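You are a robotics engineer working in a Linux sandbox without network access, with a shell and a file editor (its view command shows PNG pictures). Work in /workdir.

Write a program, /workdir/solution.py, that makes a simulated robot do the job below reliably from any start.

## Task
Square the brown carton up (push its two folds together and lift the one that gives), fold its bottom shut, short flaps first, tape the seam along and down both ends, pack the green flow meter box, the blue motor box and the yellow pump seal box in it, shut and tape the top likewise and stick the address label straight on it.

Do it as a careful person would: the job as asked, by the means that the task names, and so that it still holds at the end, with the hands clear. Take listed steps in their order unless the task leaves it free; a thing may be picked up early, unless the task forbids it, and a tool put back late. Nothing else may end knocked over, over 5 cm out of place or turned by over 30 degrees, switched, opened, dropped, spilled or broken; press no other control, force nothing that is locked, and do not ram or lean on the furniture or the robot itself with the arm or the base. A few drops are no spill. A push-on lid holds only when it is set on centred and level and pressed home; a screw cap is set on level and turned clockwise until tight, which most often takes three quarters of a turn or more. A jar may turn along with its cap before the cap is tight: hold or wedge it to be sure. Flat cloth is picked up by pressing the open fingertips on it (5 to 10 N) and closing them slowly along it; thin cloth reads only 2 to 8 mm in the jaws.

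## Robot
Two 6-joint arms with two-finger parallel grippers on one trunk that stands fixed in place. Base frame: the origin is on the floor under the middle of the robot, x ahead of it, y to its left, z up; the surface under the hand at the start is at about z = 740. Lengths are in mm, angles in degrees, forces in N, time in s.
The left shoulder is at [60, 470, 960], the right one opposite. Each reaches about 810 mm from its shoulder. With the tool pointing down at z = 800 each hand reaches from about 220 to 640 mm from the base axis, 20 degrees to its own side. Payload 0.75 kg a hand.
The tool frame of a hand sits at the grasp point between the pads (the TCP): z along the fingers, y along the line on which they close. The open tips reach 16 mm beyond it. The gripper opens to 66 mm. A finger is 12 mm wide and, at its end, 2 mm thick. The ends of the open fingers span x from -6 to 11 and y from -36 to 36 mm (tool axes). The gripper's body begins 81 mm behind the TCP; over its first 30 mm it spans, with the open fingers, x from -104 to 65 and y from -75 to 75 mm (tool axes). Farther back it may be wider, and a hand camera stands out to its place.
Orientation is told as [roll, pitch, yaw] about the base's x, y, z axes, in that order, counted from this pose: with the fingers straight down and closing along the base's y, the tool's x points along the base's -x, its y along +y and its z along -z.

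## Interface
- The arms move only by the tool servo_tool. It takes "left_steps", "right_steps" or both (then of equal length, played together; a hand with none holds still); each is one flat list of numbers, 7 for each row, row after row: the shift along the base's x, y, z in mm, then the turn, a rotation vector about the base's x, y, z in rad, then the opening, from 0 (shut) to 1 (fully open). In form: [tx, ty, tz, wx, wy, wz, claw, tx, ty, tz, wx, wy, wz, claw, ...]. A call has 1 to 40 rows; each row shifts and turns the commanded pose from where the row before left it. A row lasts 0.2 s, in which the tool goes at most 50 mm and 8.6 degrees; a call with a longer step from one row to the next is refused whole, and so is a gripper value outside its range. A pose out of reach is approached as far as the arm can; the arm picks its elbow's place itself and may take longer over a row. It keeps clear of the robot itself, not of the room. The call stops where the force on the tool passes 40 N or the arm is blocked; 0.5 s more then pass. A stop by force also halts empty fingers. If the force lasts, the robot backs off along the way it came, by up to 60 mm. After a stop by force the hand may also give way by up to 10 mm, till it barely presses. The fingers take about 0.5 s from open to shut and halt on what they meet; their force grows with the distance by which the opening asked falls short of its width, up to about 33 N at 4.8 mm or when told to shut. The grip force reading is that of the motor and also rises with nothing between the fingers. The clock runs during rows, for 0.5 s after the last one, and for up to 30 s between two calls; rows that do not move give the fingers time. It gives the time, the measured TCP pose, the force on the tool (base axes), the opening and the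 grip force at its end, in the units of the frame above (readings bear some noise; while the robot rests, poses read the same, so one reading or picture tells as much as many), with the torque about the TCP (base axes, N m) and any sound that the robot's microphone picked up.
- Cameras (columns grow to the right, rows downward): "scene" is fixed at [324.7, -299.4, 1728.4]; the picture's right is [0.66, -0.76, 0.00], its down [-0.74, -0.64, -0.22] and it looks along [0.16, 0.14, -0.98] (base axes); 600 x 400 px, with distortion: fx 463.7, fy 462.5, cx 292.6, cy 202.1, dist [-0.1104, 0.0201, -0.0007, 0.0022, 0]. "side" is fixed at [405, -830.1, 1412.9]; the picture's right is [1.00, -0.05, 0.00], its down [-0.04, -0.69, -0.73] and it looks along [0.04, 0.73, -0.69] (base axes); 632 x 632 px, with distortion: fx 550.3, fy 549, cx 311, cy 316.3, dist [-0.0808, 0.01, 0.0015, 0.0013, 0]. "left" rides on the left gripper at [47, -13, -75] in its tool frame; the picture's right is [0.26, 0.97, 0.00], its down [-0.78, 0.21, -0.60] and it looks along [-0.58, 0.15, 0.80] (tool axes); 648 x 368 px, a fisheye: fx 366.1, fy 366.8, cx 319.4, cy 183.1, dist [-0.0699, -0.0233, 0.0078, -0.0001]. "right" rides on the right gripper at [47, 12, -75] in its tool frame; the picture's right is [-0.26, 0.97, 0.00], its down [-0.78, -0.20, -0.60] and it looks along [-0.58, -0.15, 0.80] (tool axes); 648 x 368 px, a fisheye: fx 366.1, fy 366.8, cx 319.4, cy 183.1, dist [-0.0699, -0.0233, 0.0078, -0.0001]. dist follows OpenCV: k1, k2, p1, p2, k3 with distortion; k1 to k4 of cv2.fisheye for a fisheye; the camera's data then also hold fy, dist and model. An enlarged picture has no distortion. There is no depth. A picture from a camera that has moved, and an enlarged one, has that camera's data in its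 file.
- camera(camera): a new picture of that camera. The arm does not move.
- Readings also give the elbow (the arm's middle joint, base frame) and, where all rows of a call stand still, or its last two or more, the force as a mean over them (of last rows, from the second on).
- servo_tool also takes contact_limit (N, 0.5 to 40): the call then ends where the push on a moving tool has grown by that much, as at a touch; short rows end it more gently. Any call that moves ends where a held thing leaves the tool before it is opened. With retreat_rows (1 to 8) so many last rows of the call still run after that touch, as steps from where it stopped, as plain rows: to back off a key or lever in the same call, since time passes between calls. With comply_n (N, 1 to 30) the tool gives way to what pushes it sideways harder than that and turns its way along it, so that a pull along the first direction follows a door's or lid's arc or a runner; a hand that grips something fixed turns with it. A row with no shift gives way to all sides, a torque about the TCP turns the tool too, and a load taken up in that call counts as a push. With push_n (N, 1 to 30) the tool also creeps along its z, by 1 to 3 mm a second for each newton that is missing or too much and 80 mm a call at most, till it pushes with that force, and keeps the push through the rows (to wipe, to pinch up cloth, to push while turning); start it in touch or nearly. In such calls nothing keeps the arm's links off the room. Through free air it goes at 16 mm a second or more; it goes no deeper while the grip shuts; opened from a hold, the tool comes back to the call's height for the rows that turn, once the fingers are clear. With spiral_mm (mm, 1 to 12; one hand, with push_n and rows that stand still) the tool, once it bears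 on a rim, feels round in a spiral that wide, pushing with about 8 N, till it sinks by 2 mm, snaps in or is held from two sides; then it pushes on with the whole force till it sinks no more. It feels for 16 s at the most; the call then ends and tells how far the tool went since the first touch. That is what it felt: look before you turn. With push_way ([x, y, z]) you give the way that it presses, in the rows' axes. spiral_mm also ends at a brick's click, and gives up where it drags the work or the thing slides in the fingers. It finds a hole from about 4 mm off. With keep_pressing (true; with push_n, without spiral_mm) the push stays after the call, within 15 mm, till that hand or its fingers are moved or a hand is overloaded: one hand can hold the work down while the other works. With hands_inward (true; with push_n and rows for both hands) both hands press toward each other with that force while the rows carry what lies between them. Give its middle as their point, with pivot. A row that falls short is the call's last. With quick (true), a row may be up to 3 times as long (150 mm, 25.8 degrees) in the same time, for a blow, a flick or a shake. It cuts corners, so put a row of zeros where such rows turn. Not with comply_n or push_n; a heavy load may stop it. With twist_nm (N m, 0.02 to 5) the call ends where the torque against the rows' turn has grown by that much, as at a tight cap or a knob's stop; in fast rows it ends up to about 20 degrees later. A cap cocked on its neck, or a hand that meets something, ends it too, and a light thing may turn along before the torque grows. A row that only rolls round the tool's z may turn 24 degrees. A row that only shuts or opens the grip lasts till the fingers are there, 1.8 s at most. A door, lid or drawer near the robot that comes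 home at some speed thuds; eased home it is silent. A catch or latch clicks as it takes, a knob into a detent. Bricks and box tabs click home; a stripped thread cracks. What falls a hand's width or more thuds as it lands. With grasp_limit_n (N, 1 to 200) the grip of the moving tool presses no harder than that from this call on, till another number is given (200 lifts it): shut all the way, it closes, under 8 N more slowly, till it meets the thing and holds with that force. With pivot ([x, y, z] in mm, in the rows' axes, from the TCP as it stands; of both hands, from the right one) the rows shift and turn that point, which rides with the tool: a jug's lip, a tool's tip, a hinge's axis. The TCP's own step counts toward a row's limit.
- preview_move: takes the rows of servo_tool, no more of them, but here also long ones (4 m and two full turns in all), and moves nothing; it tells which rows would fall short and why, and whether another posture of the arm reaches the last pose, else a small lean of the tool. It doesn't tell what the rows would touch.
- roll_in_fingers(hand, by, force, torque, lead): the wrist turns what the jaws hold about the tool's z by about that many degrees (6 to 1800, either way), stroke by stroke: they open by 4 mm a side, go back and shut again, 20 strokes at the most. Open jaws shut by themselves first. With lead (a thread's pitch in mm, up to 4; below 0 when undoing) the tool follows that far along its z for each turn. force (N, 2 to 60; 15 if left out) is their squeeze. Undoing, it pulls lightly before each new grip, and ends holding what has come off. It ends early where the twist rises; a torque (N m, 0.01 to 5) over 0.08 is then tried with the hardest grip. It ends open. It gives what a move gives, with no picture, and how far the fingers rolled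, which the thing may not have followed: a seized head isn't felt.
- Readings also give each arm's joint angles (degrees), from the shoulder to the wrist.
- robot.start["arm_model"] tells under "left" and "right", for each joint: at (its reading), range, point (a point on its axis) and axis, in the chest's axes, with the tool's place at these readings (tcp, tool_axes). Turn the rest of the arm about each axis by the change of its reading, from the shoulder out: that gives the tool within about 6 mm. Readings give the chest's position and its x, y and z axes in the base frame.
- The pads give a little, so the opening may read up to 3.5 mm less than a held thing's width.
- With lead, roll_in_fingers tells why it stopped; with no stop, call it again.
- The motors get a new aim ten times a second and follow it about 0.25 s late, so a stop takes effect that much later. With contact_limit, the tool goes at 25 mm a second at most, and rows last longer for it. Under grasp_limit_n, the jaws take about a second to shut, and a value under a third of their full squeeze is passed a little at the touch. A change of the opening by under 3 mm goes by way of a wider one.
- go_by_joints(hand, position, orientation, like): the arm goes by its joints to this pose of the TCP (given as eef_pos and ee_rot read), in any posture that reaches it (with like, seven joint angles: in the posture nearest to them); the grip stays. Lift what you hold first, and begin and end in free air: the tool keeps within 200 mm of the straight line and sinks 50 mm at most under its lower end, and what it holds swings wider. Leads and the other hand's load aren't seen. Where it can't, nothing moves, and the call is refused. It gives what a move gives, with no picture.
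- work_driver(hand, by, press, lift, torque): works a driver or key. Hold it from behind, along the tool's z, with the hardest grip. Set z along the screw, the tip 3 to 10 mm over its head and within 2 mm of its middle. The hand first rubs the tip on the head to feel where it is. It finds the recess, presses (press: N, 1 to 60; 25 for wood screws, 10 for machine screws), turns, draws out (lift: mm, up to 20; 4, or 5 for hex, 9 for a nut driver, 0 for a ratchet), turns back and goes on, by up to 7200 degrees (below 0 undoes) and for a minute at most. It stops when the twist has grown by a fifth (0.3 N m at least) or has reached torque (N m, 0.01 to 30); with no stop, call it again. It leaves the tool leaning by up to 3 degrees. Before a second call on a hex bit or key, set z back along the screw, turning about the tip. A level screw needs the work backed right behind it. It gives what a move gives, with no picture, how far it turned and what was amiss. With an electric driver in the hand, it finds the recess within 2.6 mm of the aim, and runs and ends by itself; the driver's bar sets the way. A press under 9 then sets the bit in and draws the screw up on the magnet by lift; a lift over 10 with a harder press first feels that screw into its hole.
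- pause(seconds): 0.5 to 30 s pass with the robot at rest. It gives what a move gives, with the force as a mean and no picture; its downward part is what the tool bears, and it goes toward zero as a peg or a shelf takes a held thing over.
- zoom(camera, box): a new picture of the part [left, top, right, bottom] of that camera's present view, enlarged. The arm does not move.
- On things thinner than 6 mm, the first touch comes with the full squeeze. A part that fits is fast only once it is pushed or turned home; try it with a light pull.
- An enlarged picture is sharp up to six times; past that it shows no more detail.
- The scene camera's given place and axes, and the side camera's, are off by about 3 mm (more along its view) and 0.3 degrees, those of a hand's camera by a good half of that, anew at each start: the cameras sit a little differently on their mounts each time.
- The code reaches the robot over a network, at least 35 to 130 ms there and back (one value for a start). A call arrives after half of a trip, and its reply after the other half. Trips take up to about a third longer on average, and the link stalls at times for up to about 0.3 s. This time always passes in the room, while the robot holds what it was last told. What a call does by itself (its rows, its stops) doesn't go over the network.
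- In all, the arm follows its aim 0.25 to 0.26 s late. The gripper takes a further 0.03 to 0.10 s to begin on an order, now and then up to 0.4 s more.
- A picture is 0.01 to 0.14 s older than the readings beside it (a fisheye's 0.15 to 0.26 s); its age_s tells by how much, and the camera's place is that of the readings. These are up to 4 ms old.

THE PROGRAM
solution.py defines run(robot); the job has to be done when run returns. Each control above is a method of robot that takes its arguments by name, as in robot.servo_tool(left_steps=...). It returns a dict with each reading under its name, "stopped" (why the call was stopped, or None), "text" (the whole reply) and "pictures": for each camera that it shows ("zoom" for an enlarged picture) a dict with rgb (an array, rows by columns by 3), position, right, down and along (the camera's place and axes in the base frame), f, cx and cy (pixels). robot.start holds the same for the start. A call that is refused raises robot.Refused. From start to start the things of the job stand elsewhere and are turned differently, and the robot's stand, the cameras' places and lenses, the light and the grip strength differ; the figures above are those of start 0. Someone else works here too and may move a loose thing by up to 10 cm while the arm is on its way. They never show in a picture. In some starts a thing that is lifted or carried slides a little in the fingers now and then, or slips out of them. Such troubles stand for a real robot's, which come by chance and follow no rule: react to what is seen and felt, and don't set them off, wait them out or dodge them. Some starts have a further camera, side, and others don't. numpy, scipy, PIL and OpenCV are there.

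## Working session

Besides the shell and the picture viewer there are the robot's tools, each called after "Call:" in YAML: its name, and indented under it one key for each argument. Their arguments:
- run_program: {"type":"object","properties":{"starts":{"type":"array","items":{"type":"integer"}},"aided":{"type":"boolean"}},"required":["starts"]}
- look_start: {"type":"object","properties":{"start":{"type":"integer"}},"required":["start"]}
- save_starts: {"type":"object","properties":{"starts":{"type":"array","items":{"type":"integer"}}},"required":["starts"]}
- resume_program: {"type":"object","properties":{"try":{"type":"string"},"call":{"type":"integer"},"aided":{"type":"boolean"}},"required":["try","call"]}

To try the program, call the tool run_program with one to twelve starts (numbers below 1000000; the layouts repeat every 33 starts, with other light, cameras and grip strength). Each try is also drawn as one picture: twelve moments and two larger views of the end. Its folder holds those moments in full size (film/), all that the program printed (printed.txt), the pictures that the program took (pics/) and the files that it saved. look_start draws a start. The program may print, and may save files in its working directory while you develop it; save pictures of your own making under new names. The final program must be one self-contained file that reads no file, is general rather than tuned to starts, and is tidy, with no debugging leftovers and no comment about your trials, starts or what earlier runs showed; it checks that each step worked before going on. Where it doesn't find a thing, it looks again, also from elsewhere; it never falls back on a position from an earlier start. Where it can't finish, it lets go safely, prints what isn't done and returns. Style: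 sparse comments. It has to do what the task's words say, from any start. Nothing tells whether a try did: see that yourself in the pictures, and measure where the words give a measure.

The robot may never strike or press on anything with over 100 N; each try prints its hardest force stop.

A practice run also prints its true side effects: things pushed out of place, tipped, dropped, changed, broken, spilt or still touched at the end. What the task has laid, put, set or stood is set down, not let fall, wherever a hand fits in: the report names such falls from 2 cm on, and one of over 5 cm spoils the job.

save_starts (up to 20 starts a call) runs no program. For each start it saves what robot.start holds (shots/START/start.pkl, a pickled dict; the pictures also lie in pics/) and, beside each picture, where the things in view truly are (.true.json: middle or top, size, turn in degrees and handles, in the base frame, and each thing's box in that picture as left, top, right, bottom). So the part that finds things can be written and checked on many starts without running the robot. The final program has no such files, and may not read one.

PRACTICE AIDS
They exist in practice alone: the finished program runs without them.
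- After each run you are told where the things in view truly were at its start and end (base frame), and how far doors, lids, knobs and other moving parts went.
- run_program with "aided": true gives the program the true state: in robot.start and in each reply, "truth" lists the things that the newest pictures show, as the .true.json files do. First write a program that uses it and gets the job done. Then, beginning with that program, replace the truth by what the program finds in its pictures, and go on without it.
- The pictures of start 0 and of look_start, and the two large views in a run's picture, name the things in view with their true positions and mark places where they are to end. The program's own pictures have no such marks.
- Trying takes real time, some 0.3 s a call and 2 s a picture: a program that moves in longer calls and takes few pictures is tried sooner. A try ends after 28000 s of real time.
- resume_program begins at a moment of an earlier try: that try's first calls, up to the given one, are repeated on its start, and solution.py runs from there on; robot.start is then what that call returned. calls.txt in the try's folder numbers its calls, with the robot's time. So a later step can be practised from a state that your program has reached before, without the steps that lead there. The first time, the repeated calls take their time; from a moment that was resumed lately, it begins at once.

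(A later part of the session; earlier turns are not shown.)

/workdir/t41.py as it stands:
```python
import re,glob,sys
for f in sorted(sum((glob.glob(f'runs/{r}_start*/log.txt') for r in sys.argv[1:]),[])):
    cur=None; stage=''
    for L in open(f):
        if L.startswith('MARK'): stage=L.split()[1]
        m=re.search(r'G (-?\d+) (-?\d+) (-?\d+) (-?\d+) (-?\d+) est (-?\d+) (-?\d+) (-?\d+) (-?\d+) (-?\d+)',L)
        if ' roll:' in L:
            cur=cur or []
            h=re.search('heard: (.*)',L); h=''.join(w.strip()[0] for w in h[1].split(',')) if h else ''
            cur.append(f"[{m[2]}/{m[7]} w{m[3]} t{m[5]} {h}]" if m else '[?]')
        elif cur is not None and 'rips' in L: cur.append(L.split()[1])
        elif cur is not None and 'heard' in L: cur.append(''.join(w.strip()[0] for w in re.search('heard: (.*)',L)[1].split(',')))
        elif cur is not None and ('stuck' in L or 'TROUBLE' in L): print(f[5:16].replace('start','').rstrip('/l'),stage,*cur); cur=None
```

Call:
run_program:
  starts: [21,22,24,25,26,27,29,31,32,3,7,16]
  aided: true

```text
start 21: the program ran to its end; ended at 150 s after 136 calls; force stops 5, the hardest at 60 N; side effects: none; picture: runs/082_start21/film.png
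truly, at the start (base frame, mm): brown carton middle [430.0, -253.0, 742.0], turned -91.0 degrees; green flow meter box middle [434.0, 37.0, 759.0], turned 101.0 degrees; brown carton inside top [385.0, -252.0, 823.0], turned -91.0 degrees; blue motor box middle [407.0, -85.0, 760.0], turned -107.0 degrees; yellow pump seal box middle [347.0, 156.0, 754.0], turned 25.0 degrees; address label middle [518.0, 60.0, 815.0], turned -90.0 degrees; brown carton back bottom flap middle [336.0, -411.0, 751.0], turned to 0.0 degrees (shut 90.0, open 0.0); brown carton back wall middle [428.0, -412.0, 751.0], turned to 178.0 degrees (shut 90.0, open 0.0); brown carton front bottom flap middle [338.0, -251.0, 742.0], turned to 0.0 degrees (shut 90.0, open 0.0); brown carton left bottom flap middle [343.0, -226.0, 748.0], turned to 0.0 degrees (shut 90.0, open 0.0); brown carton left wall middle [430.0, -227.0, 748.0], turned to 2.0 degrees (shut 90.0, open 0.0); brown carton back top flap middle [519.0, -414.0, 751.0], turned to 0.0 degrees (shut 90.0, open 0.0); brown carton front top flap middle [521.0, -254.0, 742.0], turned to 0.0 degrees (shut 90.0, open 0.0); brown carton left top flap middle [517.0, -228.0, 748.0], turned to 0.0 degrees (shut 90.0, open 0.0); label feeder middle [551.0, 60.0, 777.0], turned -90.0 degrees; red tape gun middle [449.0, -666.0, 769.0], turned 10.0 degrees
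truly, at the end (base frame, mm): brown carton middle [430.0, -253.0, 742.0], turned -91.0 degrees; green flow meter box middle [434.0, 37.0, 759.0], turned 101.0 degrees; brown carton inside top [385.0, -252.0, 823.0], turned -91.0 degrees; blue motor box middle [407.0, -85.0, 760.0], turned -107.0 degrees; yellow pump seal box middle [347.0, 156.0, 754.0], turned 25.0 degrees; address label middle [518.0, 60.0, 815.0], turned -90.0 degrees; red tape gun middle [449.0, -666.0, 769.0], turned 10.0 degrees; brown carton right bottom flap middle [340.0, -436.0, 745.0], turned to -0.0 degrees (shut 90.0, open 0.0); brown carton back bottom flap middle [336.0, -411.0, 751.0], turned to 0.0 degrees (shut 90.0, open 0.0); brown carton back wall middle [428.0, -412.0, 751.0], turned to 178.0 degrees (shut 90.0, open 0.0); brown carton back top flap middle [519.0, -414.0, 751.0], turned to 0.0 degrees (shut 90.0, open 0.0)
truly, parts that move: brown carton back bottom flap turns from 90 (shut) to 0 (open) degrees: 0 at the start, 0 to 0 on the way, 0 at the end; brown carton back wall turns from 90 (shut) to 0 (open) degrees: 178 at the start, 178 to 178 on the way, 178 at the end; brown carton front bottom flap turns from 90 (shut) to 0 (open) degrees: 0 at the start, 0 to 0 on the way, 0 at the end; brown carton left bottom flap turns from 90 (shut) to 0 (open) degrees: 0 at the start, 0 to 0 on the way, 0 at the end; brown carton left wall turns from 90 (shut) to 0 (open) degrees: 2 at the start, 2 to 2 on the way, 2 at the end; brown carton back top flap turns from 90 (shut) to 0 (open) degrees: 0 at the start, 0 to 0 on the way, 0 at the end; brown carton front top flap turns from 90 (shut) to 0 (open) degrees: 0 at the start, 0 to 0 on the way, 0 at the end; brown carton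 left top flap turns from 90 (shut) to 0 (open) degrees: 0 at the start, 0 to 0 on the way, 0 at the end
67s the arm stopped in row 2 (left hand): the force on the tool passed its limit at 60 N (the  ['line_up:1361', 'clear_space:1168']
86s the arm stopped in row 1 (left hand): the force on the tool passed its limit at 41 N (the  ['line_up:1361', 'clear_space:1168']
105s the arm stopped in row 2 (left hand): the force on the tool passed its limit at 52 N (the  ['line_up:1361', 'clear_space:1168']
124s the arm stopped in row 3 (left hand): the force on the tool passed its limit at 55 N (the  ['line_up:1361', 'clear_space:1168']
144s the arm stopped in row 2 (left hand): the force on the tool passed its limit at 44 N (the  ['line_up:1361', 'clear_space:1168']
GAVE UP square

start 22: the program ran to its end; ended at 1045 s after 655 calls; force stops 0; side effects: none; picture: runs/082_start22/film.png
truly, at the start (base frame, mm): brown carton middle [418.0, -206.0, 742.0], turned -100.0 degrees; green flow meter box middle [411.0, 22.0, 759.0], turned 73.0 degrees; brown carton inside top [374.0, -199.0, 823.0], turned -100.0 degrees; blue motor box middle [305.0, -1.0, 760.0], turned -160.0 degrees; yellow pump seal box middle [542.0, -51.0, 754.0], turned 175.0 degrees; address label middle [543.0, 89.0, 815.0], turned -76.0 degrees; brown carton back top flap middle [481.0, -379.0, 751.0], turned to 0.0 degrees (shut 90.0, open 0.0); brown carton back wall middle [391.0, -364.0, 751.0], turned to 178.0 degrees (shut 90.0, open 0.0); brown carton front top flap middle [508.0, -222.0, 742.0], turned to 0.0 degrees (shut 90.0, open 0.0); brown carton left top flap middle [508.0, -196.0, 748.0], turned to 0.0 degrees (shut 90.0, open 0.0); brown carton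 left wall middle [422.0, -182.0, 748.0], turned to 2.0 degrees (shut 90.0, open 0.0); brown carton back bottom flap middle [301.0, -349.0, 751.0], turned to 0.0 degrees (shut 90.0, open 0.0); brown carton front bottom flap middle [328.0, -191.0, 742.0], turned to 0.0 degrees (shut 90.0, open 0.0); brown carton left bottom flap middle [336.0, -167.0, 748.0], turned to 0.0 degrees (shut 90.0, open 0.0); carton leaflet middle [783.0, -400.0, 873.0], turned -104.0 degrees; label feeder middle [575.0, 97.0, 777.0], turned -76.0 degrees
truly, at the end (base frame, mm): brown carton middle [435.0, -59.0, 792.0], turned -32.0 degrees; address label middle [414.0, -98.0, 845.0], turned -123.0 degrees; red tape gun middle [464.0, -664.0, 769.0], turned 4.0 degrees; torn diaphragm middle [370.0, 810.0, 748.0], turned -90.0 degrees
truly, parts that move: brown carton back top flap turns from 90 (shut) to 0 (open) degrees: 0 at the start, -52.6 to 90.3 on the way, 90.1 at the end; brown carton back wall turns from 90 (shut) to 0 (open) degrees: 178 at the start, 45 to 178 on the way, 89.8 at the end; brown carton front top flap turns from 90 (shut) to 0 (open) degrees: 0 at the start, -53.3 to 90.3 on the way, 90.3 at the end; brown carton left top flap turns from 90 (shut) to 0 (open) degrees: 0 at the start, 0 to 129 on the way, 90 at the end; brown carton left wall turns from 90 (shut) to 0 (open) degrees: 2 at the start, 2 to 135 on the way, 90.2 at the end; brown carton back bottom flap turns from 90 (shut) to 0 (open) degrees: 0 at the start, -3.2 to 90.3 on the way, 90 at the end; brown carton front bottom flap turns from 90 (shut) to 0 (open) degrees: 0 at the start, 0 to 90.3 on the way, 90 at the end; brown carton left bottom flap turns from 90 (shut) to 0 (open) degrees: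 0 at the start, 0 to 140.9 on the way, 89.7 at the end

start 24: the program ran to its end; ended at 632 s after 428 calls; force stops 0; side effects: pk gun is still touched; picture: runs/082_start24/film.png
truly, at the start (base frame, mm): brown carton middle [380.0, -180.0, 742.0], turned -90.0 degrees; green flow meter box middle [257.0, 166.0, 759.0], turned -153.0 degrees; brown carton inside top [335.0, -180.0, 823.0], turned -90.0 degrees; blue motor box middle [294.0, 71.0, 760.0], turned -159.0 degrees; yellow pump seal box middle [395.0, -20.0, 754.0], turned -178.0 degrees; address label middle [468.0, 110.0, 815.0], turned -90.0 degrees; brown carton left wall middle [380.0, -155.0, 748.0], turned to 2.0 degrees (shut 90.0, open 0.0); brown carton front top flap middle [471.0, -180.0, 742.0], turned to 0.0 degrees (shut 90.0, open 0.0); brown carton left top flap middle [467.0, -155.0, 748.0], turned to 0.0 degrees (shut 90.0, open 0.0); brown carton back wall middle [380.0, -340.0, 751.0], turned to 178.0 degrees (shut 90.0, open 0.0); brown carton back top flap middle [471.0, -340.0, 751.0], turned to 0.0 degrees (shut 90.0, open 0.0); brown carton left bottom flap middle [293.0, -155.0, 748.0], turned to 0.0 degrees (shut 90.0, open 0.0); brown carton front bottom flap middle [289.0, -180.0, 742.0], turned to 0.0 degrees (shut 90.0, open 0.0); brown carton back bottom flap middle [289.0, -340.0, 751.0], turned to 0.0 degrees (shut 90.0, open 0.0); label feeder middle [501.0, 110.0, 777.0], turned -90.0 degrees; carton leaflet middle [779.0, -260.0, 873.0], turned -90.0 degrees
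truly, at the end (base frame, mm): brown carton middle [452.0, -55.0, 871.0], turned 147.0 degrees; green flow meter box middle [257.0, 166.0, 759.0], turned -153.0 degrees; brown carton inside top [408.0, -123.0, 916.0], turned 147.0 degrees; blue motor box middle [294.0, 71.0, 760.0], turned -159.0 degrees; yellow pump seal box middle [428.0, 259.0, 754.0], turned 63.0 degrees; address label middle [468.0, 110.0, 815.0], turned -90.0 degrees; brown carton front bottom flap middle [430.0, -89.0, 922.0], turned to 90.3 degrees (shut 90.0, open 0.0); red tape gun middle [454.0, -154.0, 1085.0], turned -36.0 degrees; brown carton right bottom flap middle [351.0, -88.0, 918.0], turned to 90.0 degrees (shut 90.0, open 0.0); brown carton left bottom flap middle [463.0, -159.0, 918.0], turned to 90.0 degrees (shut 90.0, open 0.0); brown carton back bottom flap middle [385.0, -158.0, 922.0], turned to 90.3 degrees (shut 90.0, open 0.0); brown carton right wall middle [317.0, -66.0, 871.0], turned to 89.6 degrees (shut 90.0, open 0.0); brown carton left wall middle [497.0, -181.0, 871.0], turned to 89.6 degrees (shut 90.0, open 0.0); brown carton back wall middle [363.0, -192.0, 871.0], turned to 90.4 degrees (shut 90.0, open 0.0); brown carton front top flap middle [451.0, -56.0, 780.0], turned to 2.0 degrees (shut 90.0, open 0.0); brown carton right top flap middle [317.0, -66.0, 784.0], turned to -0.0 degrees (shut 90.0, open 0.0)
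truly, parts that move: brown carton left wall turns from 90 (shut) to 0 (open) degrees: 2 at the start, 2 to 135 on the way, 89.6 at the end; brown carton front top flap turns from 90 (shut) to 0 (open) degrees: 0 at the start, -0.4 to 2.6 on the way, 2 at the end; brown carton left top flap turns from 90 (shut) to 0 (open) degrees: 0 at the start, 0 to 0 on the way, 0 at the end; brown carton back wall turns from 90 (shut) to 0 (open) degrees: 178 at the start, 45 to 178 on the way, 90.4 at the end; brown carton back top flap turns from 90 (shut) to 0 (open) degrees: 0 at the start, -1.6 to 2 on the way, -0 at the end; brown carton left bottom flap turns from 90 (shut) to 0 (open) degrees: 0 at the start, 0 to 141.3 on the way, 90 at the end; brown carton front bottom flap turns from 90 (shut) to 0 (open) degrees: 0 at the start, 0 to 90.3 on the way, 90.3 at the end; brown carton back bottom flap turns from 90 (shut) to 0 (open) degrees: 0 at the start, -2.8 to 90.3 on the way, 90.3 at the end
373s the right hand does not get hold of the tape gun ['take_gun:1815']
452s the right hand does not get hold of the tape gun ['take_gun:1815']
531s the right hand does not get hold of the tape gun ['take_gun:1815']
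GAVE UP tape1

start 25: the program ran to its end; ended at 940 s after 604 calls; force stops 0; side effects: none; picture: runs/082_start25/film.png
truly, at the start (base frame, mm): brown carton middle [376.0, -157.0, 742.0], turned -77.0 degrees; green flow meter box middle [379.0, 141.0, 759.0], turned -65.0 degrees; brown carton inside top [333.0, -167.0, 823.0], turned -77.0 degrees; blue motor box middle [563.0, 34.0, 760.0], turned -119.0 degrees; yellow pump seal box middle [354.0, 21.0, 754.0], turned 100.0 degrees; address label middle [533.0, 171.0, 815.0], turned -74.0 degrees; brown carton left bottom flap middle [285.0, -152.0, 748.0], turned to 0.0 degrees (shut 90.0, open 0.0); brown carton left wall middle [371.0, -133.0, 748.0], turned to 2.0 degrees (shut 90.0, open 0.0); brown carton front bottom flap middle [287.0, -178.0, 742.0], turned to 0.0 degrees (shut 90.0, open 0.0); label feeder middle [565.0, 180.0, 777.0], turned -74.0 degrees; brown carton left top flap middle [456.0, -113.0, 748.0], turned to 0.0 degrees (shut 90.0, open 0.0); brown carton front top flap middle [465.0, -137.0, 742.0], turned to 0.0 degrees (shut 90.0, open 0.0); brown carton back bottom flap middle [323.0, -334.0, 751.0], turned to 0.0 degrees (shut 90.0, open 0.0); brown carton back wall middle [412.0, -313.0, 751.0], turned to 178.0 degrees (shut 90.0, open 0.0); brown carton back top flap middle [501.0, -292.0, 751.0], turned to 0.0 degrees (shut 90.0, open 0.0)
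truly, at the end (base frame, mm): brown carton middle [436.0, -55.0, 792.0], turned -30.0 degrees; address label middle [411.0, -101.0, 845.0], turned -122.0 degrees; red tape gun middle [444.0, -534.0, 769.0], turned -2.0 degrees
truly, parts that move: brown carton left bottom flap turns from 90 (shut) to 0 (open) degrees: 0 at the start, 0 to 141 on the way, 89.7 at the end; brown carton left wall turns from 90 (shut) to 0 (open) degrees: 2 at the start, 2 to 135 on the way, 90.6 at the end; brown carton front bottom flap turns from 90 (shut) to 0 (open) degrees: 0 at the start, 0 to 90.3 on the way, 90 at the end; brown carton left top flap turns from 90 (shut) to 0 (open) degrees: 0 at the start, 0 to 128.9 on the way, 90 at the end; brown carton front top flap turns from 90 (shut) to 0 (open) degrees: 0 at the start, -58.7 to 90.3 on the way, 90.3 at the end; brown carton back bottom flap turns from 90 (shut) to 0 (open) degrees: 0 at the start, -2.9 to 90.3 on the way, 90 at the end; brown carton back wall turns from 90 (shut) to 0 (open) degrees: 178 at the start, 45 to 178 on the way, 89.4 at the end; brown carton back top flap turns from 90 (shut) to 0 (open) degrees: 0 at the start, -56.1 to 90.3 on the way, 90.1 at the end

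start 26: the program ran to its end; ended at 945 s after 611 calls; force stops 0; side effects: none; picture: runs/082_start26/film.png
truly, at the start (base frame, mm): brown carton middle [430.0, -230.0, 742.0], turned -90.0 degrees; green flow meter box middle [353.0, 140.0, 759.0], turned -15.0 degrees; brown carton inside top [385.0, -230.0, 823.0], turned -90.0 degrees; blue motor box middle [436.0, 23.0, 760.0], turned 88.0 degrees; yellow pump seal box middle [551.0, -66.0, 754.0], turned 142.0 degrees; address label middle [518.0, 60.0, 815.0], turned -90.0 degrees; brown carton left wall middle [430.0, -205.0, 748.0], turned to 2.0 degrees (shut 90.0, open 0.0); brown carton back wall middle [430.0, -390.0, 751.0], turned to 178.0 degrees (shut 90.0, open 0.0); brown carton left bottom flap middle [343.0, -205.0, 748.0], turned to 0.0 degrees (shut 90.0, open 0.0); brown carton front bottom flap middle [339.0, -230.0, 742.0], turned to 0.0 degrees (shut 90.0, open 0.0); brown carton left top flap middle [517.0, -205.0, 748.0], turned to 0.0 degrees (shut 90.0, open 0.0); brown carton front top flap middle [521.0, -230.0, 742.0], turned to 0.0 degrees (shut 90.0, open 0.0); label feeder middle [551.0, 60.0, 777.0], turned -90.0 degrees; brown carton back bottom flap middle [339.0, -390.0, 751.0], turned to 0.0 degrees (shut 90.0, open 0.0); brown carton back top flap middle [521.0, -390.0, 751.0], turned to 0.0 degrees (shut 90.0, open 0.0); brown carton right bottom flap middle [343.0, -415.0, 745.0], turned to -0.0 degrees (shut 90.0, open 0.0)
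truly, at the end (base frame, mm): brown carton middle [440.0, -58.0, 792.0], turned -34.0 degrees; address label middle [411.0, -101.0, 845.0], turned -126.0 degrees; red tape gun middle [456.0, -665.0, 769.0], turned 9.0 degrees
truly, parts that move: brown carton left wall turns from 90 (shut) to 0 (open) degrees: 2 at the start, 2 to 135 on the way, 90.5 at the end; brown carton back wall turns from 90 (shut) to 0 (open) degrees: 178 at the start, 45 to 178 on the way, 89.5 at the end; brown carton left bottom flap turns from 90 (shut) to 0 (open) degrees: 0 at the start, 0 to 140.6 on the way, 89.7 at the end; brown carton front bottom flap turns from 90 (shut) to 0 (open) degrees: 0 at the start, -1.5 to 90.3 on the way, 90 at the end; brown carton left top flap turns from 90 (shut) to 0 (open) degrees: 0 at the start, 0 to 128.9 on the way, 90 at the end; brown carton front top flap turns from 90 (shut) to 0 (open) degrees: 0 at the start, -59.8 to 90.3 on the way, 90.3 at the end; brown carton back bottom flap turns from 90 (shut) to 0 (open) degrees: 0 at the start, -2.3 to 90.3 on the way, 90 at the end; brown carton back top flap turns from 90 (shut) to 0 (open) degrees: 0 at the start, -56.1 to 90.3 on the way, 90 at the end

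start 27: the program ran to its end; ended at 978 s after 638 calls; force stops 0; side effects: none; picture: runs/082_start27/film.png
truly, at the start (base frame, mm): brown carton middle [480.0, -80.0, 742.0], turned -90.0 degrees; green flow meter box middle [431.0, 215.0, 759.0], turned 76.0 degrees; brown carton inside top [435.0, -80.0, 823.0], turned -90.0 degrees; blue motor box middle [554.0, 81.0, 760.0], turned 123.0 degrees; yellow pump seal box middle [335.0, 253.0, 754.0], turned -42.0 degrees; address label middle [568.0, 210.0, 815.0], turned -90.0 degrees; brown carton left bottom flap middle [393.0, -55.0, 748.0], turned to 0.0 degrees (shut 90.0, open 0.0); brown carton front bottom flap middle [389.0, -80.0, 742.0], turned to 0.0 degrees (shut 90.0, open 0.0); brown carton back bottom flap middle [389.0, -240.0, 751.0], turned to 0.0 degrees (shut 90.0, open 0.0); label feeder middle [601.0, 210.0, 777.0], turned -90.0 degrees; brown carton right bottom flap middle [393.0, -265.0, 745.0], turned to -0.0 degrees (shut 90.0, open 0.0); brown carton left wall middle [480.0, -55.0, 748.0], turned to 2.0 degrees (shut 90.0, open 0.0); brown carton back wall middle [480.0, -240.0, 751.0], turned to 178.0 degrees (shut 90.0, open 0.0); brown carton right wall middle [480.0, -265.0, 745.0], turned to 2.0 degrees (shut 90.0, open 0.0); brown carton left top flap middle [567.0, -55.0, 748.0], turned to 0.0 degrees (shut 90.0, open 0.0); brown carton front top flap middle [571.0, -80.0, 742.0], turned to 0.0 degrees (shut 90.0, open 0.0)
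truly, at the end (base frame, mm): brown carton middle [423.0, -66.0, 792.0], turned -30.0 degrees; address label middle [399.0, -111.0, 845.0], turned -120.0 degrees; red tape gun middle [503.0, -516.0, 769.0], turned 8.0 degrees
truly, parts that move: brown carton left bottom flap turns from 90 (shut) to 0 (open) degrees: 0 at the start, 0 to 141 on the way, 89.7 at the end; brown carton front bottom flap turns from 90 (shut) to 0 (open) degrees: 0 at the start, -1.5 to 90.3 on the way, 90 at the end; brown carton back bottom flap turns from 90 (shut) to 0 (open) degrees: 0 at the start, -3.3 to 90.3 on the way, 90 at the end; brown carton right bottom flap turns from 90 (shut) to 0 (open) degrees: -0 at the start, -0 to 140.2 on the way, 89.8 at the end; brown carton left wall turns from 90 (shut) to 0 (open) degrees: 2 at the start, 2 to 135 on the way, 90.7 at the end; brown carton back wall turns from 90 (shut) to 0 (open) degrees: 178 at the start, 45 to 178 on the way, 89.3 at the end; brown carton right wall turns from 90 (shut) to 0 (open) degrees: 2 at the start, 2 to 135 on the way, 90.7 at the end; brown carton left top flap turns from 90 (shut) to 0 (open) degrees: 0 at the start, 0 to 128.9 on the way, 90 at the end

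start 29: the program ran to its end; ended at 979 s after 621 calls; force stops 0; side effects: none; picture: runs/082_start29/film.png
truly, at the start (base frame, mm): green flow meter box middle [426.0, 156.0, 759.0], turned 1.0 degrees; brown carton inside top [385.0, -180.0, 823.0], turned -90.0 degrees; blue motor box middle [285.0, 38.0, 760.0], turned -84.0 degrees; yellow pump seal box middle [425.0, -5.0, 754.0], turned 64.0 degrees; address label middle [518.0, 110.0, 815.0], turned -90.0 degrees; brown carton back wall middle [430.0, -340.0, 751.0], turned to 178.0 degrees (shut 90.0, open 0.0); brown carton back bottom flap middle [339.0, -340.0, 751.0], turned to 0.0 degrees (shut 90.0, open 0.0); brown carton back top flap middle [521.0, -340.0, 751.0], turned to 0.0 degrees (shut 90.0, open 0.0); brown carton left wall middle [430.0, -155.0, 748.0], turned to 2.0 degrees (shut 90.0, open 0.0); brown carton front bottom flap middle [339.0, -180.0, 742.0], turned to 0.0 degrees (shut 90.0, open 0.0); brown carton left bottom flap middle [343.0, -155.0, 748.0], turned to 0.0 degrees (shut 90.0, open 0.0); brown carton front top flap middle [521.0, -180.0, 742.0], turned to 0.0 degrees (shut 90.0, open 0.0); brown carton left top flap middle [517.0, -155.0, 748.0], turned to 0.0 degrees (shut 90.0, open 0.0); red tape gun middle [449.0, -616.0, 769.0], turned 10.0 degrees; label feeder middle [551.0, 110.0, 777.0], turned -90.0 degrees; carton leaflet middle [829.0, -260.0, 873.0], turned -90.0 degrees
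truly, at the end (base frame, mm): brown carton middle [423.0, -58.0, 792.0], turned -30.0 degrees; address label middle [401.0, -103.0, 845.0], turned -122.0 degrees; red tape gun middle [455.0, -617.0, 769.0], turned 8.0 degrees
truly, parts that move: brown carton back wall turns from 90 (shut) to 0 (open) degrees: 178 at the start, 45 to 178 on the way, 90 at the end; brown carton back bottom flap turns from 90 (shut) to 0 (open) degrees: 0 at the start, -3.2 to 90.3 on the way, 90 at the end; brown carton back top flap turns from 90 (shut) to 0 (open) degrees: 0 at the start, -53.6 to 90.3 on the way, 90.1 at the end; brown carton left wall turns from 90 (shut) to 0 (open) degrees: 2 at the start, 2 to 135 on the way, 90 at the end; brown carton front bottom flap turns from 90 (shut) to 0 (open) degrees: 0 at the start, -0.4 to 90.3 on the way, 90 at the end; brown carton left bottom flap turns from 90 (shut) to 0 (open) degrees: 0 at the start, 0 to 141.6 on the way, 89.7 at the end; brown carton front top flap turns from 90 (shut) to 0 (open) degrees: 0 at the start, -60.9 to 90.3 on the way, 90.3 at the end; brown carton left top flap turns from 90 (shut) to 0 (open) degrees: 0 at the start, 0 to 129 on the way, 90 at the end

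start 31: the program ran to its end; ended at 1209 s after 773 calls; force stops 0; side effects: none; picture: runs/082_start31/film.png
truly, at the start (base frame, mm): brown carton middle [445.0, -141.0, 742.0], turned -84.0 degrees; green flow meter box middle [311.0, 266.0, 759.0], turned -154.0 degrees; brown carton inside top [401.0, -146.0, 823.0], turned -84.0 degrees; blue motor box middle [448.0, 182.0, 760.0], turned 10.0 degrees; yellow pump seal box middle [467.0, 49.0, 754.0], turned -78.0 degrees; address label middle [572.0, 167.0, 815.0], turned -63.0 degrees; brown carton left bottom flap middle [355.0, -126.0, 748.0], turned to 0.0 degrees (shut 90.0, open 0.0); brown carton front bottom flap middle [354.0, -151.0, 742.0], turned to 0.0 degrees (shut 90.0, open 0.0); brown carton left wall middle [442.0, -116.0, 748.0], turned to 2.0 degrees (shut 90.0, open 0.0); brown carton back bottom flap middle [372.0, -310.0, 751.0], turned to 0.0 degrees (shut 90.0, open 0.0); brown carton back wall middle [463.0, -300.0, 751.0], turned to 178.0 degrees (shut 90.0, open 0.0); brown carton right bottom flap middle [378.0, -335.0, 745.0], turned to -0.0 degrees (shut 90.0, open 0.0); brown carton right wall middle [465.0, -325.0, 745.0], turned to 2.0 degrees (shut 90.0, open 0.0); brown carton left top flap middle [529.0, -107.0, 748.0], turned to 0.0 degrees (shut 90.0, open 0.0); brown carton front top flap middle [536.0, -131.0, 742.0], turned to 0.0 degrees (shut 90.0, open 0.0); brown carton back top flap middle [553.0, -290.0, 751.0], turned to 0.0 degrees (shut 90.0, open 0.0)
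truly, at the end (base frame, mm): brown carton middle [431.0, -68.0, 792.0], turned -30.0 degrees; address label middle [408.0, -115.0, 845.0], turned -121.0 degrees; red tape gun middle [492.0, -541.0, 769.0], turned 22.0 degrees
truly, parts that move: brown carton left bottom flap turns from 90 (shut) to 0 (open) degrees: 0 at the start, 0 to 141.4 on the way, 89.7 at the end; brown carton front bottom flap turns from 90 (shut) to 0 (open) degrees: 0 at the start, -1.5 to 90.3 on the way, 90 at the end; brown carton left wall turns from 90 (shut) to 0 (open) degrees: 2 at the start, 2 to 135 on the way, 89.9 at the end; brown carton back bottom flap turns from 90 (shut) to 0 (open) degrees: 0 at the start, -2.8 to 90.3 on the way, 90 at the end; brown carton back wall turns from 90 (shut) to 0 (open) degrees: 178 at the start, 45 to 178 on the way, 90.1 at the end; brown carton right bottom flap turns from 90 (shut) to 0 (open) degrees: -0 at the start, -0 to 140.3 on the way, 89.7 at the end; brown carton right wall turns from 90 (shut) to 0 (open) degrees: 2 at the start, 2 to 135 on the way, 89.9 at the end; brown carton left top flap turns from 90 (shut) to 0 (open) degrees: 0 at the start, 0 to 128.9 on the way, 90 at the end

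start 32: the program ran to its end; ended at 942 s after 605 calls; force stops 0; side effects: none; picture: runs/082_start32/film.png
truly, at the start (base frame, mm): brown carton middle [493.0, -133.0, 742.0], turned -94.0 degrees; green flow meter box middle [468.0, 182.0, 759.0], turned -173.0 degrees; brown carton inside top [448.0, -130.0, 823.0], turned -94.0 degrees; blue motor box middle [317.0, 164.0, 760.0], turned 177.0 degrees; yellow pump seal box middle [475.0, 89.0, 754.0], turned 172.0 degrees; address label middle [568.0, 160.0, 815.0], turned -90.0 degrees; brown carton left bottom flap middle [407.0, -102.0, 748.0], turned to 0.0 degrees (shut 90.0, open 0.0); brown carton front bottom flap middle [402.0, -127.0, 742.0], turned to 0.0 degrees (shut 90.0, open 0.0); brown carton back bottom flap middle [391.0, -286.0, 751.0], turned to 0.0 degrees (shut 90.0, open 0.0); brown carton right bottom flap middle [394.0, -311.0, 745.0], turned to -0.0 degrees (shut 90.0, open 0.0); label feeder middle [601.0, 160.0, 777.0], turned -90.0 degrees; brown carton left wall middle [495.0, -107.0, 748.0], turned to 2.0 degrees (shut 90.0, open 0.0); brown carton back wall middle [482.0, -292.0, 751.0], turned to 178.0 degrees (shut 90.0, open 0.0); brown carton left top flap middle [582.0, -113.0, 748.0], turned to 0.0 degrees (shut 90.0, open 0.0); brown carton front top flap middle [584.0, -139.0, 742.0], turned to 0.0 degrees (shut 90.0, open 0.0); brown carton back top flap middle [574.0, -298.0, 751.0], turned to 0.0 degrees (shut 90.0, open 0.0)
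truly, at the end (base frame, mm): brown carton middle [444.0, -50.0, 792.0], turned -31.0 degrees; address label middle [418.0, -94.0, 845.0], turned -121.0 degrees; red tape gun middle [506.0, -566.0, 769.0], turned 7.0 degrees
truly, parts that move: brown carton left bottom flap turns from 90 (shut) to 0 (open) degrees: 0 at the start, 0 to 140.9 on the way, 89.7 at the end; brown carton front bottom flap turns from 90 (shut) to 0 (open) degrees: 0 at the start, 0 to 90.3 on the way, 90 at the end; brown carton back bottom flap turns from 90 (shut) to 0 (open) degrees: 0 at the start, -2.4 to 90.3 on the way, 90 at the end; brown carton right bottom flap turns from 90 (shut) to 0 (open) degrees: -0 at the start, -0 to 140.4 on the way, 89.7 at the end; brown carton left wall turns from 90 (shut) to 0 (open) degrees: 2 at the start, 2 to 135 on the way, 90.3 at the end; brown carton back wall turns from 90 (shut) to 0 (open) degrees: 178 at the start, 45 to 178 on the way, 89.7 at the end; brown carton left top flap turns from 90 (shut) to 0 (open) degrees: 0 at the start, 0 to 129 on the way, 90 at the end; brown carton front top flap turns from 90 (shut) to 0 (open) degrees: 0 at the start, -59.7 to 90.3 on the way, 90.3 at the end

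start 3: the program ran to its end; ended at 556 s after 341 calls; force stops 0; side effects: none; picture: runs/082_start3/film.png
truly, at the start (base frame, mm): brown carton middle [455.0, -151.0, 742.0], turned -90.0 degrees; green flow meter box middle [321.0, 191.0, 759.0], turned 165.0 degrees; brown carton inside top [410.0, -151.0, 823.0], turned -90.0 degrees; blue motor box middle [414.0, 177.0, 760.0], turned 81.0 degrees; yellow pump seal box middle [555.0, 5.0, 754.0], turned -178.0 degrees; address label middle [518.0, 160.0, 815.0], turned -90.0 degrees; brown carton back wall middle [455.0, -311.0, 751.0], turned to 178.0 degrees (shut 90.0, open 0.0); brown carton back top flap middle [546.0, -311.0, 751.0], turned to 0.0 degrees (shut 90.0, open 0.0); brown carton back bottom flap middle [363.0, -311.0, 751.0], turned to 0.0 degrees (shut 90.0, open 0.0); brown carton right bottom flap middle [367.0, -336.0, 745.0], turned to -0.0 degrees (shut 90.0, open 0.0); brown carton left wall middle [455.0, -126.0, 748.0], turned to 2.0 degrees (shut 90.0, open 0.0); brown carton front top flap middle [546.0, -151.0, 742.0], turned to 0.0 degrees (shut 90.0, open 0.0); brown carton front bottom flap middle [363.0, -151.0, 742.0], turned to 0.0 degrees (shut 90.0, open 0.0); brown carton left top flap middle [542.0, -126.0, 748.0], turned to 0.0 degrees (shut 90.0, open 0.0); brown carton left bottom flap middle [367.0, -126.0, 748.0], turned to 0.0 degrees (shut 90.0, open 0.0); label feeder middle [551.0, 160.0, 777.0], turned -90.0 degrees
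truly, at the end (base frame, mm): brown carton middle [442.0, -60.0, 871.0], turned 148.0 degrees; green flow meter box middle [321.0, 191.0, 759.0], turned 165.0 degrees; brown carton inside top [399.0, -130.0, 916.0], turned 148.0 degrees; blue motor box middle [414.0, 177.0, 760.0], turned 81.0 degrees; yellow pump seal box middle [441.0, 276.0, 754.0], turned 63.0 degrees; address label middle [518.0, 160.0, 815.0], turned -90.0 degrees; brown carton back wall middle [355.0, -199.0, 871.0], turned to 90.7 degrees (shut 90.0, open 0.0); brown carton back bottom flap middle [372.0, -171.0, 947.0], turned to 52.7 degrees (shut 90.0, open 0.0)
truly, parts that move: brown carton back wall turns from 90 (shut) to 0 (open) degrees: 178 at the start, 45 to 178 on the way, 90.7 at the end; brown carton back top flap turns from 90 (shut) to 0 (open) degrees: 0 at the start, -0.2 to 3 on the way, 1.2 at the end; brown carton back bottom flap turns from 90 (shut) to 0 (open) degrees: 0 at the start, -3.4 to 90.3 on the way, 52.7 at the end; brown carton right bottom flap turns from 90 (shut) to 0 (open) degrees: -0 at the start, -0 to 140.5 on the way, 87.8 at the end; brown carton left wall turns from 90 (shut) to 0 (open) degrees: 2 at the start, 2 to 135 on the way, 89.3 at the end; brown carton front top flap turns from 90 (shut) to 0 (open) degrees: 0 at the start, -1.6 to 1.1 on the way, 0.5 at the end; brown carton front bottom flap turns from 90 (shut) to 0 (open) degrees: 0 at the start, 0 to 90.3 on the way, 52.8 at the end; brown carton left top flap turns from 90 (shut) to 0 (open) degrees: 0 at the start, 0 to 1.1 on the way, 1.1 at the end
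349s a thing slipped out of the fingers ['lay_strip:79', 'lay_strip:1897']
410s cannot find the tape gun ['return_gun:1962', 'find_gun:1765']
458s cannot find the tape gun ['return_gun:1962', 'find_gun:1765']
507s cannot find the tape gun ['return_gun:1962', 'find_gun:1765']
556s cannot find the tape gun ['return_gun:1962', 'find_gun:1765']
GAVE UP tape1

start 7: the program ran to its end; ended at 967 s after 620 calls; force stops 0; side effects: none; picture: runs/082_start7/film.png
truly, at the start (base frame, mm): brown carton middle [436.0, -91.0, 742.0], turned -94.0 degrees; green flow meter box middle [415.0, 381.0, 759.0], turned -19.0 degrees; brown carton inside top [391.0, -88.0, 823.0], turned -94.0 degrees; blue motor box middle [327.0, 108.0, 760.0], turned 116.0 degrees; yellow pump seal box middle [454.0, 123.0, 754.0], turned 158.0 degrees; address label middle [560.0, 267.0, 815.0], turned -70.0 degrees; brown carton left bottom flap middle [351.0, -59.0, 748.0], turned to 0.0 degrees (shut 90.0, open 0.0); brown carton front bottom flap middle [345.0, -84.0, 742.0], turned to 0.0 degrees (shut 90.0, open 0.0); label feeder middle [591.0, 279.0, 777.0], turned -70.0 degrees; brown carton left wall middle [438.0, -66.0, 748.0], turned to 2.0 degrees (shut 90.0, open 0.0); brown carton back bottom flap middle [333.0, -243.0, 751.0], turned to 0.0 degrees (shut 90.0, open 0.0); brown carton back wall middle [424.0, -250.0, 751.0], turned to 178.0 degrees (shut 90.0, open 0.0); brown carton left top flap middle [525.0, -73.0, 748.0], turned to 0.0 degrees (shut 90.0, open 0.0); brown carton front top flap middle [527.0, -98.0, 742.0], turned to 0.0 degrees (shut 90.0, open 0.0); brown carton back top flap middle [515.0, -257.0, 751.0], turned to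 0.0 degrees (shut 90.0, open 0.0)
truly, at the end (base frame, mm): brown carton middle [433.0, -53.0, 792.0], turned -31.0 degrees; address label middle [409.0, -96.0, 845.0], turned -121.0 degrees; red tape gun middle [485.0, -440.0, 769.0], turned -6.0 degrees
truly, parts that move: brown carton left bottom flap turns from 90 (shut) to 0 (open) degrees: 0 at the start, 0 to 140.6 on the way, 89.7 at the end; brown carton front bottom flap turns from 90 (shut) to 0 (open) degrees: 0 at the start, 0 to 90.3 on the way, 90 at the end; brown carton left wall turns from 90 (shut) to 0 (open) degrees: 2 at the start, 2 to 135 on the way, 89.6 at the end; brown carton back bottom flap turns from 90 (shut) to 0 (open) degrees: 0 at the start, -3.3 to 90.3 on the way, 90 at the end; brown carton back wall turns from 90 (shut) to 0 (open) degrees: 178 at the start, 45 to 178 on the way, 90.4 at the end; brown carton left top flap turns from 90 (shut) to 0 (open) degrees: 0 at the start, 0 to 129 on the way, 90 at the end; brown carton front top flap turns from 90 (shut) to 0 (open) degrees: 0 at the start, -60.1 to 90.3 on the way, 90.3 at the end; brown carton back top flap turns from 90 (shut) to 0 (open) degrees: 0 at the start, -57.8 to 90.3 on the way, 90 at the end

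start 16: the program ran to its end; ended at 1075 s after 677 calls; force stops 0; side effects: none; picture: runs/082_start16/film.png
truly, at the start (base frame, mm): brown carton middle [501.0, -217.0, 742.0], turned -101.0 degrees; green flow meter box middle [382.0, 229.0, 759.0], turned 31.0 degrees; brown carton inside top [457.0, -208.0, 823.0], turned -101.0 degrees; blue motor box middle [415.0, 3.0, 760.0], turned -127.0 degrees; yellow pump seal box middle [579.0, 0.0, 754.0], turned 169.0 degrees; address label middle [596.0, 201.0, 815.0], turned -112.0 degrees; brown carton left bottom flap middle [420.0, -175.0, 748.0], turned to 0.0 degrees (shut 90.0, open 0.0); brown carton front bottom flap middle [411.0, -199.0, 742.0], turned to 0.0 degrees (shut 90.0, open 0.0); brown carton back bottom flap middle [381.0, -356.0, 751.0], turned to 0.0 degrees (shut 90.0, open 0.0); brown carton left wall middle [505.0, -192.0, 748.0], turned to 2.0 degrees (shut 90.0, open 0.0); brown carton back wall middle [470.0, -373.0, 751.0], turned to 178.0 degrees (shut 90.0, open 0.0); brown carton left top flap middle [591.0, -209.0, 748.0], turned to 0.0 degrees (shut 90.0, open 0.0); brown carton front top flap middle [590.0, -234.0, 742.0], turned to 0.0 degrees (shut 90.0, open 0.0); brown carton back top flap middle [560.0, -391.0, 751.0], turned to 0.0 degrees (shut 90.0, open 0.0); red tape gun middle [464.0, -561.0, 769.0], turned 12.0 degrees
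truly, at the end (base frame, mm): brown carton middle [432.0, -47.0, 792.0], turned -30.0 degrees; address label middle [406.0, -93.0, 845.0], turned -123.0 degrees; red tape gun middle [472.0, -567.0, 769.0], turned 9.0 degrees
truly, parts that move: brown carton left bottom flap turns from 90 (shut) to 0 (open) degrees: 0 at the start, 0 to 141.7 on the way, 89.7 at the end; brown carton front bottom flap turns from 90 (shut) to 0 (open) degrees: 0 at the start, 0 to 90.3 on the way, 90 at the end; brown carton back bottom flap turns from 90 (shut) to 0 (open) degrees: 0 at the start, -3 to 90.3 on the way, 90 at the end; brown carton left wall turns from 90 (shut) to 0 (open) degrees: 2 at the start, 2 to 135 on the way, 90.2 at the end; brown carton back wall turns from 90 (shut) to 0 (open) degrees: 178 at the start, 45 to 178 on the way, 89.8 at the end; brown carton left top flap turns from 90 (shut) to 0 (open) degrees: 0 at the start, 0 to 129 on the way, 90 at the end; brown carton front top flap turns from 90 (shut) to 0 (open) degrees: 0 at the start, -62.2 to 90.3 on the way, 90.3 at the end; brown carton back top flap turns from 90 (shut) to 0 (open) degrees: 0 at the start, -52.6 to 90.3 on the way, 90.1 at the end
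```

```bash
cd /workdir; sed -n '/MARK survey/,$p' runs/082_start21/log.txt | cut -c1-200 | head -12; echo; sed -n '/MARK shut1/,$p' runs/082_start24/log.txt | cut -c1-170 | grep -v "^  fit" | sed -n '1,200p' | awk 'NR<14 || (NR>38 && NR<66)'
```

```text
MARK survey 47 t 55
  lying 428 -257 -91 2 | c 429 -332 746 y-91 t0
  lying 428 -257 -91 2 | c 429 -332 746 y-91 t0
#54 62s pick:1094 L 413 136 841 e -2 -2 0 r1 w66 f7 | c 429 -332 746 y-91 t0 lw=2 
#58 64s pick:1103 L 429 64 806 e -2 0 8 r0 w65 f16 | c 429 -332 746 y-91 t0 lw=2 
#59 65s pick:1103 L 429 64 806 e -1 -0 7 r0 w64 f28 | c 429 -332 746 y-91 t0 lw=2 
#60 66s pick:1103 L 429 64 806 e 0 -1 7 r1 w64 f38 | c 429 -332 746 y-91 t0 lw=2 
#61 67s pick:1104 L 429 64 776 e -2 -1 37 r1 w65 f7 | c 429 -332 746 y-91 t0 lw=2 STOP stopped in row 2 (left hand): the force on the tool passed its limit at 60 N (the readings are from after the sto
TROUBLE Trouble('the arm stopped in row 2 (left hand): the force on the tool passed its limit at 60 N (the readings are from after the stop)') square_up:1433 line_up:1361 clear_space:1168 carry:1140
#64 69s recover:2148 L 425 75 936 e 6 -3 9 r1 w66 f5 | c 429 -332 746 y-91 t0 lw=2 
#65 73s recover:2152 L 318 590 1044 e -3 -2 2 r0 w66 f9 | c 429 -332 746 y-91 t0 
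#66 74s recover:2152 R 318 -590 1044 e -1 -0 -1 r1 w66 f5 | c 429 -332 746 y-91 t0 

MARK shut1 198 t 302
#203 307s slide_gun:1777 R 334 -642 831 e 0 1 -2 r1 w66 f5 | C 452 -57 871 y148 
#204 308s slide_gun:1778 R 334 -642 811 e 0 0 -0 r0 w66 f4 | C 452 -57 871 y148 
#205 309s slide_gun:1779 R 334 -642 771 e 0 -2 2 r0 w66 f3 | C 452 -57 871 y148 
#206 310s slide_gun:1780 R 334 -642 771 e 1 -2 1 r1 w22 f7 | C 452 -57 871 y148 
#207 312s slide_gun:1781 R 334 -642 773 e -1 -1 1 r0 w22 f10 | C 452 -57 871 y148 
#208 314s slide_gun:1782 R 334 -642 773 e 1 -2 3 r1 w66 f10 | C 452 -57 871 y148 
#209 315s slide_gun:1783 R 334 -642 833 e 1 -3 3 r1 w66 f7 | C 452 -57 871 y148 
#210 317s take_gun:1789 R 318 -590 1044 e 1 1 0 r0 w66 f6 | c 407 -126 871 y148 t90 bb=51 
#213 321s slide_gun:1777 R 334 -642 831 e -2 2 -1 r1 w66 f5 | c 407 -126 871 y148 t90 
#214 322s slide_gun:1778 R 334 -642 811 e 0 0 0 r0 w66 f5 | C 452 -57 871 y148 
#215 323s slide_gun:1779 R 334 -642 771 e -1 -0 -1 r0 w66 f5 | C 452 -57 871 y148 
#216 325s slide_gun:1780 R 334 -642 771 e -2 0 -2 r0 w22 f5 | C 452 -57 871 y148 
#248 372s slide_gun:1782 R 334 -642 773 e -0 1 0 r0 w66 f8 | C 452 -57 871 y148 
#249 373s slide_gun:1783 R 334 -642 833 e 1 -1 1 r1 w66 f6 | C 452 -57 871 y148 
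TROUBLE Trouble('the right hand does not get hold of the tape gun') tape:1952 take_gun:1815
#252 376s recover:2148 R 332 -643 959 e 1 0 1 r0 w66 f6 | C 452 -57 871 y148 
#253 377s recover:2152 R 318 -590 1044 e -1 -0 0 r0 w66 f6 | c 407 -126 871 y148 t90 bb=51 
#260 385s slide_gun:1777 R 333 -641 831 e 0 3 -2 r1 w66 f5 | c 407 -126 871 y148 t90 
#261 386s slide_gun:1778 R 333 -641 811 e 1 -0 1 r0 w66 f5 | C 452 -57 871 y148 
#262 387s slide_gun:1779 R 333 -641 771 e -0 -1 0 r0 w66 f5 | C 452 -57 871 y148 
#263 388s slide_gun:1780 R 333 -641 771 e -1 -1 -1 r0 w22 f4 | C 452 -57 871 y148 
#264 390s slide_gun:1781 R 333 -641 773 e -2 -0 -1 r0 w22 f13 | C 452 -57 871 y148 
#265 391s slide_gun:1782 R 333 -641 773 e -1 -0 0 r0 w66 f6 | C 452 -57 871 y148 
#266 393s slide_gun:1783 R 333 -641 833 e -1 -3 1 r1 w66 f6 | C 452 -57 871 y148 
#267 395s take_gun:1789 R 318 -590 1044 e -1 1 2 r0 w66 f6 | c 407 -126 871 y148 t90 bb=51 
#270 399s slide_gun:1777 R 332 -640 831 e -1 3 -1 r1 w66 f4 | c 407 -126 871 y148 t90 
#271 400s slide_gun:1778 R 332 -640 811 e -0 1 0 r0 w66 f3 | c 407 -126 871 y148 t90 
#272 401s slide_gun:1779 R 332 -640 771 e -0 -1 -0 r0 w66 f4 | C 452 -57 871 y148 
#273 403s slide_gun:1780 R 332 -640 771 e -0 -1 -1 r0 w22 f2 | C 452 -57 871 y148 
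#274 405s slide_gun:1781 R 333 -641 773 e 1 -3 -1 r0 w22 f8 | C 452 -57 871 y148 
#275 406s slide_gun:1782 R 333 -641 773 e 2 -2 -1 r0 w66 f6 | C 452 -57 871 y148 
#276 408s slide_gun:1783 R 333 -641 833 e 0 -4 -0 r1 w66 f7 | C 452 -57 871 y148 
#277 410s take_gun:1789 R 318 -590 1044 e -1 2 2 r0 w66 f5 | c 407 -126 871 y148 t90 bb=51 
#280 414s slide_gun:1777 R 334 -642 831 e 1 0 -2 r0 w66 f5 | C 452 -57 871 y148 
#281 415s slide_gun:1778 R 334 -642 811 e 0 0 0 r0 w66 f5 | C 452 -57 871 y148 
#282 416s slide_gun:1779 R 334 -642 771 e -0 1 0 r0 w66 f5 | C 452 -57 871 y148 
#283 418s slide_gun:1780 R 334 -642 771 e -1 1 -1 r0 w22 f4 | C 452 -57 871 y148 
#284 420s slide_gun:1781 R 333 -641 773 e -1 -0 -1 r1 w22 f13 | C 452 -57 871 y148 
#285 421s slide_gun:1782 R 333 -641 773 e -0 -1 1 r1 w66 f10 | C 452 -57 871 y148 
```

```bash
cd /workdir; sed -n '/INJECTED/,$p' runs/082_start3/log.txt | cut -c1-190 | head -24; ./py t41.py 082 | cut -c1-200; grep -n "TROUBLE\|STOP" runs/082_start{22,25,26,27,29,31,32,7,16}/log.txt | cut -c1-200
```

```text
082_16 shut1 [5/-1 w-8 t-0 rr] [2] [8/1 w11 t-0 r] [5/0 w10 t-0 rr] [3/1 w10 t-1 r] [9] [6/1 w-53 t2 rr] [2] s
082_16 shut2 [6/3 w5 t-2 rr] [2] [2/-1 w10 t-0 ] [0/-2 w11 t-0 rr] [5/2 w10 t-2 r] [8] [3/1 w-47 t1 rr] [2] s
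082_22 shut1 [-1/-2 w-5 t2 rr] [2] [1/0 w11 t2 r] [-0/-2 w11 t2 rr] [3/1 w10 t0 r] [10] [-0/-1 w-57 t2 rr] [2] s
082_22 shut2 [-2/-2 w-7 t-0 rsrr] [1, [3/5 w10 t0 r] [-1/0 w10 t1 rr] [5/4 w10 t-0 r] [11] [0/2 w-52 t3 rr] [2] sr s
082_25 shut1 [6/-2 w-6 t-2 rr] [2] r [4/-0 w11 t-1 ] [2/-2 w11 t-1 rr] [-2/2 w10 t-1 r] [8] [-4/1 w-50 t2 rr] [2] s
082_25 shut2 [-3/-1 w3 t-1 rr] [2] [-6/-2 w11 t1 ] [-6/-3 w10 t1 rr] [-4/2 w11 t-0 r] [9] [-4/1 w-50 t2 rr] [2] s
082_26 shut1 [4/2 w-5 t-1 rr] [2] [2/0 w11 t0 r] [-1/-2 w11 t1 rr] [0/2 w10 t-1 r] [10] [-3/3 w-56 t2 r] [1] s
082_26 shut2 [0/-0 w-7 t1 rsrr] [1, [1/2 w11 t2 r] [-2/-1 w11 t2 rr] [2/1 w10 t-0 r] [11] [-1/2 w-57 t3 rsr] [1, s
082_27 shut1 [1/-4 w-7 t-2 rr] [2] r [5/-0 w10 t-1 ] [1/-3 w10 t-1 rr] [3/0 w10 t-2 r] [11] [0/-1 w-51 t1 rr] [2] s
082_27 shut2 [2/-2 w-5 t-1 rr] [2] r [8/4 w11 t-1 ] [4/0 w10 t-1 rr] [6/4 w9 t-1 r] [9] [4/3 w-54 t1 rr] [2] sr s
082_29 shut1 [2/-3 w-2 t-1 rr] [2] r [2/-0 w10 t-0 ] [-2/-5 w10 t-0 rr] [-1/-0 w11 t-1 r] [10] [-4/-2 w-51 t1 rr] [2] s
082_29 shut2 [0/-0 w0 t-0 rr] [2] [1/1 w10 t1 ] [-3/-2 w10 t1 rr] [4/3 w10 t-1 r] [9] [-4/0 w-51 t2 rr] [2] s
082_31 shut1 [4/2 w-6 t-1 ] [0] [0] [2/2 w-3 t-0 ] [0] [0] [1/1 w-3 t-1 r] [1] [-1/1 w11 t0 sr] [-6/-1 w11 t1 rr] [-8/1 w11 t0 r] [0, [-6/1 w-56 t2 r] [1] s
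082_31 shut1 [7/2 w-1 t-1 r] [1] [5/1 w11 t-0 sr] [3/-1 w10 t-0 rr] [-3/0 w11 t-0 r] [0, [-5/0 w-57 t2 r] [1] s
082_31 shut2 [3/2 w-2 t-1 r] [1] [2/3 w10 t0 sr] [-2/-1 w11 t0 rr] [-3/1 w10 t-0 r] [0, [-5/2 w-57 t2 rsr] [1, s
082_31 shut2 [4/2 w-2 t-2 r] [1] [-1/2 w10 t1 sr] [-3/-2 w10 t0 rr] [-4/-1 w11 t-0 r] [0, [-2/0 w-55 t1 rrsr] [2, s
082_32 shut1 [1/-1 w-4 t-0 rr] [2] [-1/-2 w11 t0 r] [-1/-2 w10 t0 rr] [-2/0 w10 t-1 r] [10] [-3/1 w-57 t2 r] [1] s
082_32 shut2 [0/0 w-1 t-1 rr] [2] [-4/0 w10 t2 r] [-5/-2 w11 t2 rr] [-0/1 w10 t-1 r] [9] [-1/1 w-55 t2 rsr] [1, s
082_7 shut1 [2/-0 w-16 t-1 rr] [2] [4/4 w10 t-1 r] [-2/-3 w10 t0 rr] [-5/-1 w10 t-1 r] [10] [-7/-0 w-57 t2 rr] [2] s
082_7 shut2 [4/4 w0 t-1 rr] [2] [-0/4 w10 t2 r] [-3/2 w11 t2 rr] [4/5 w10 t-1 r] [9] [-0/3 w-54 t2 r] [1] s
```

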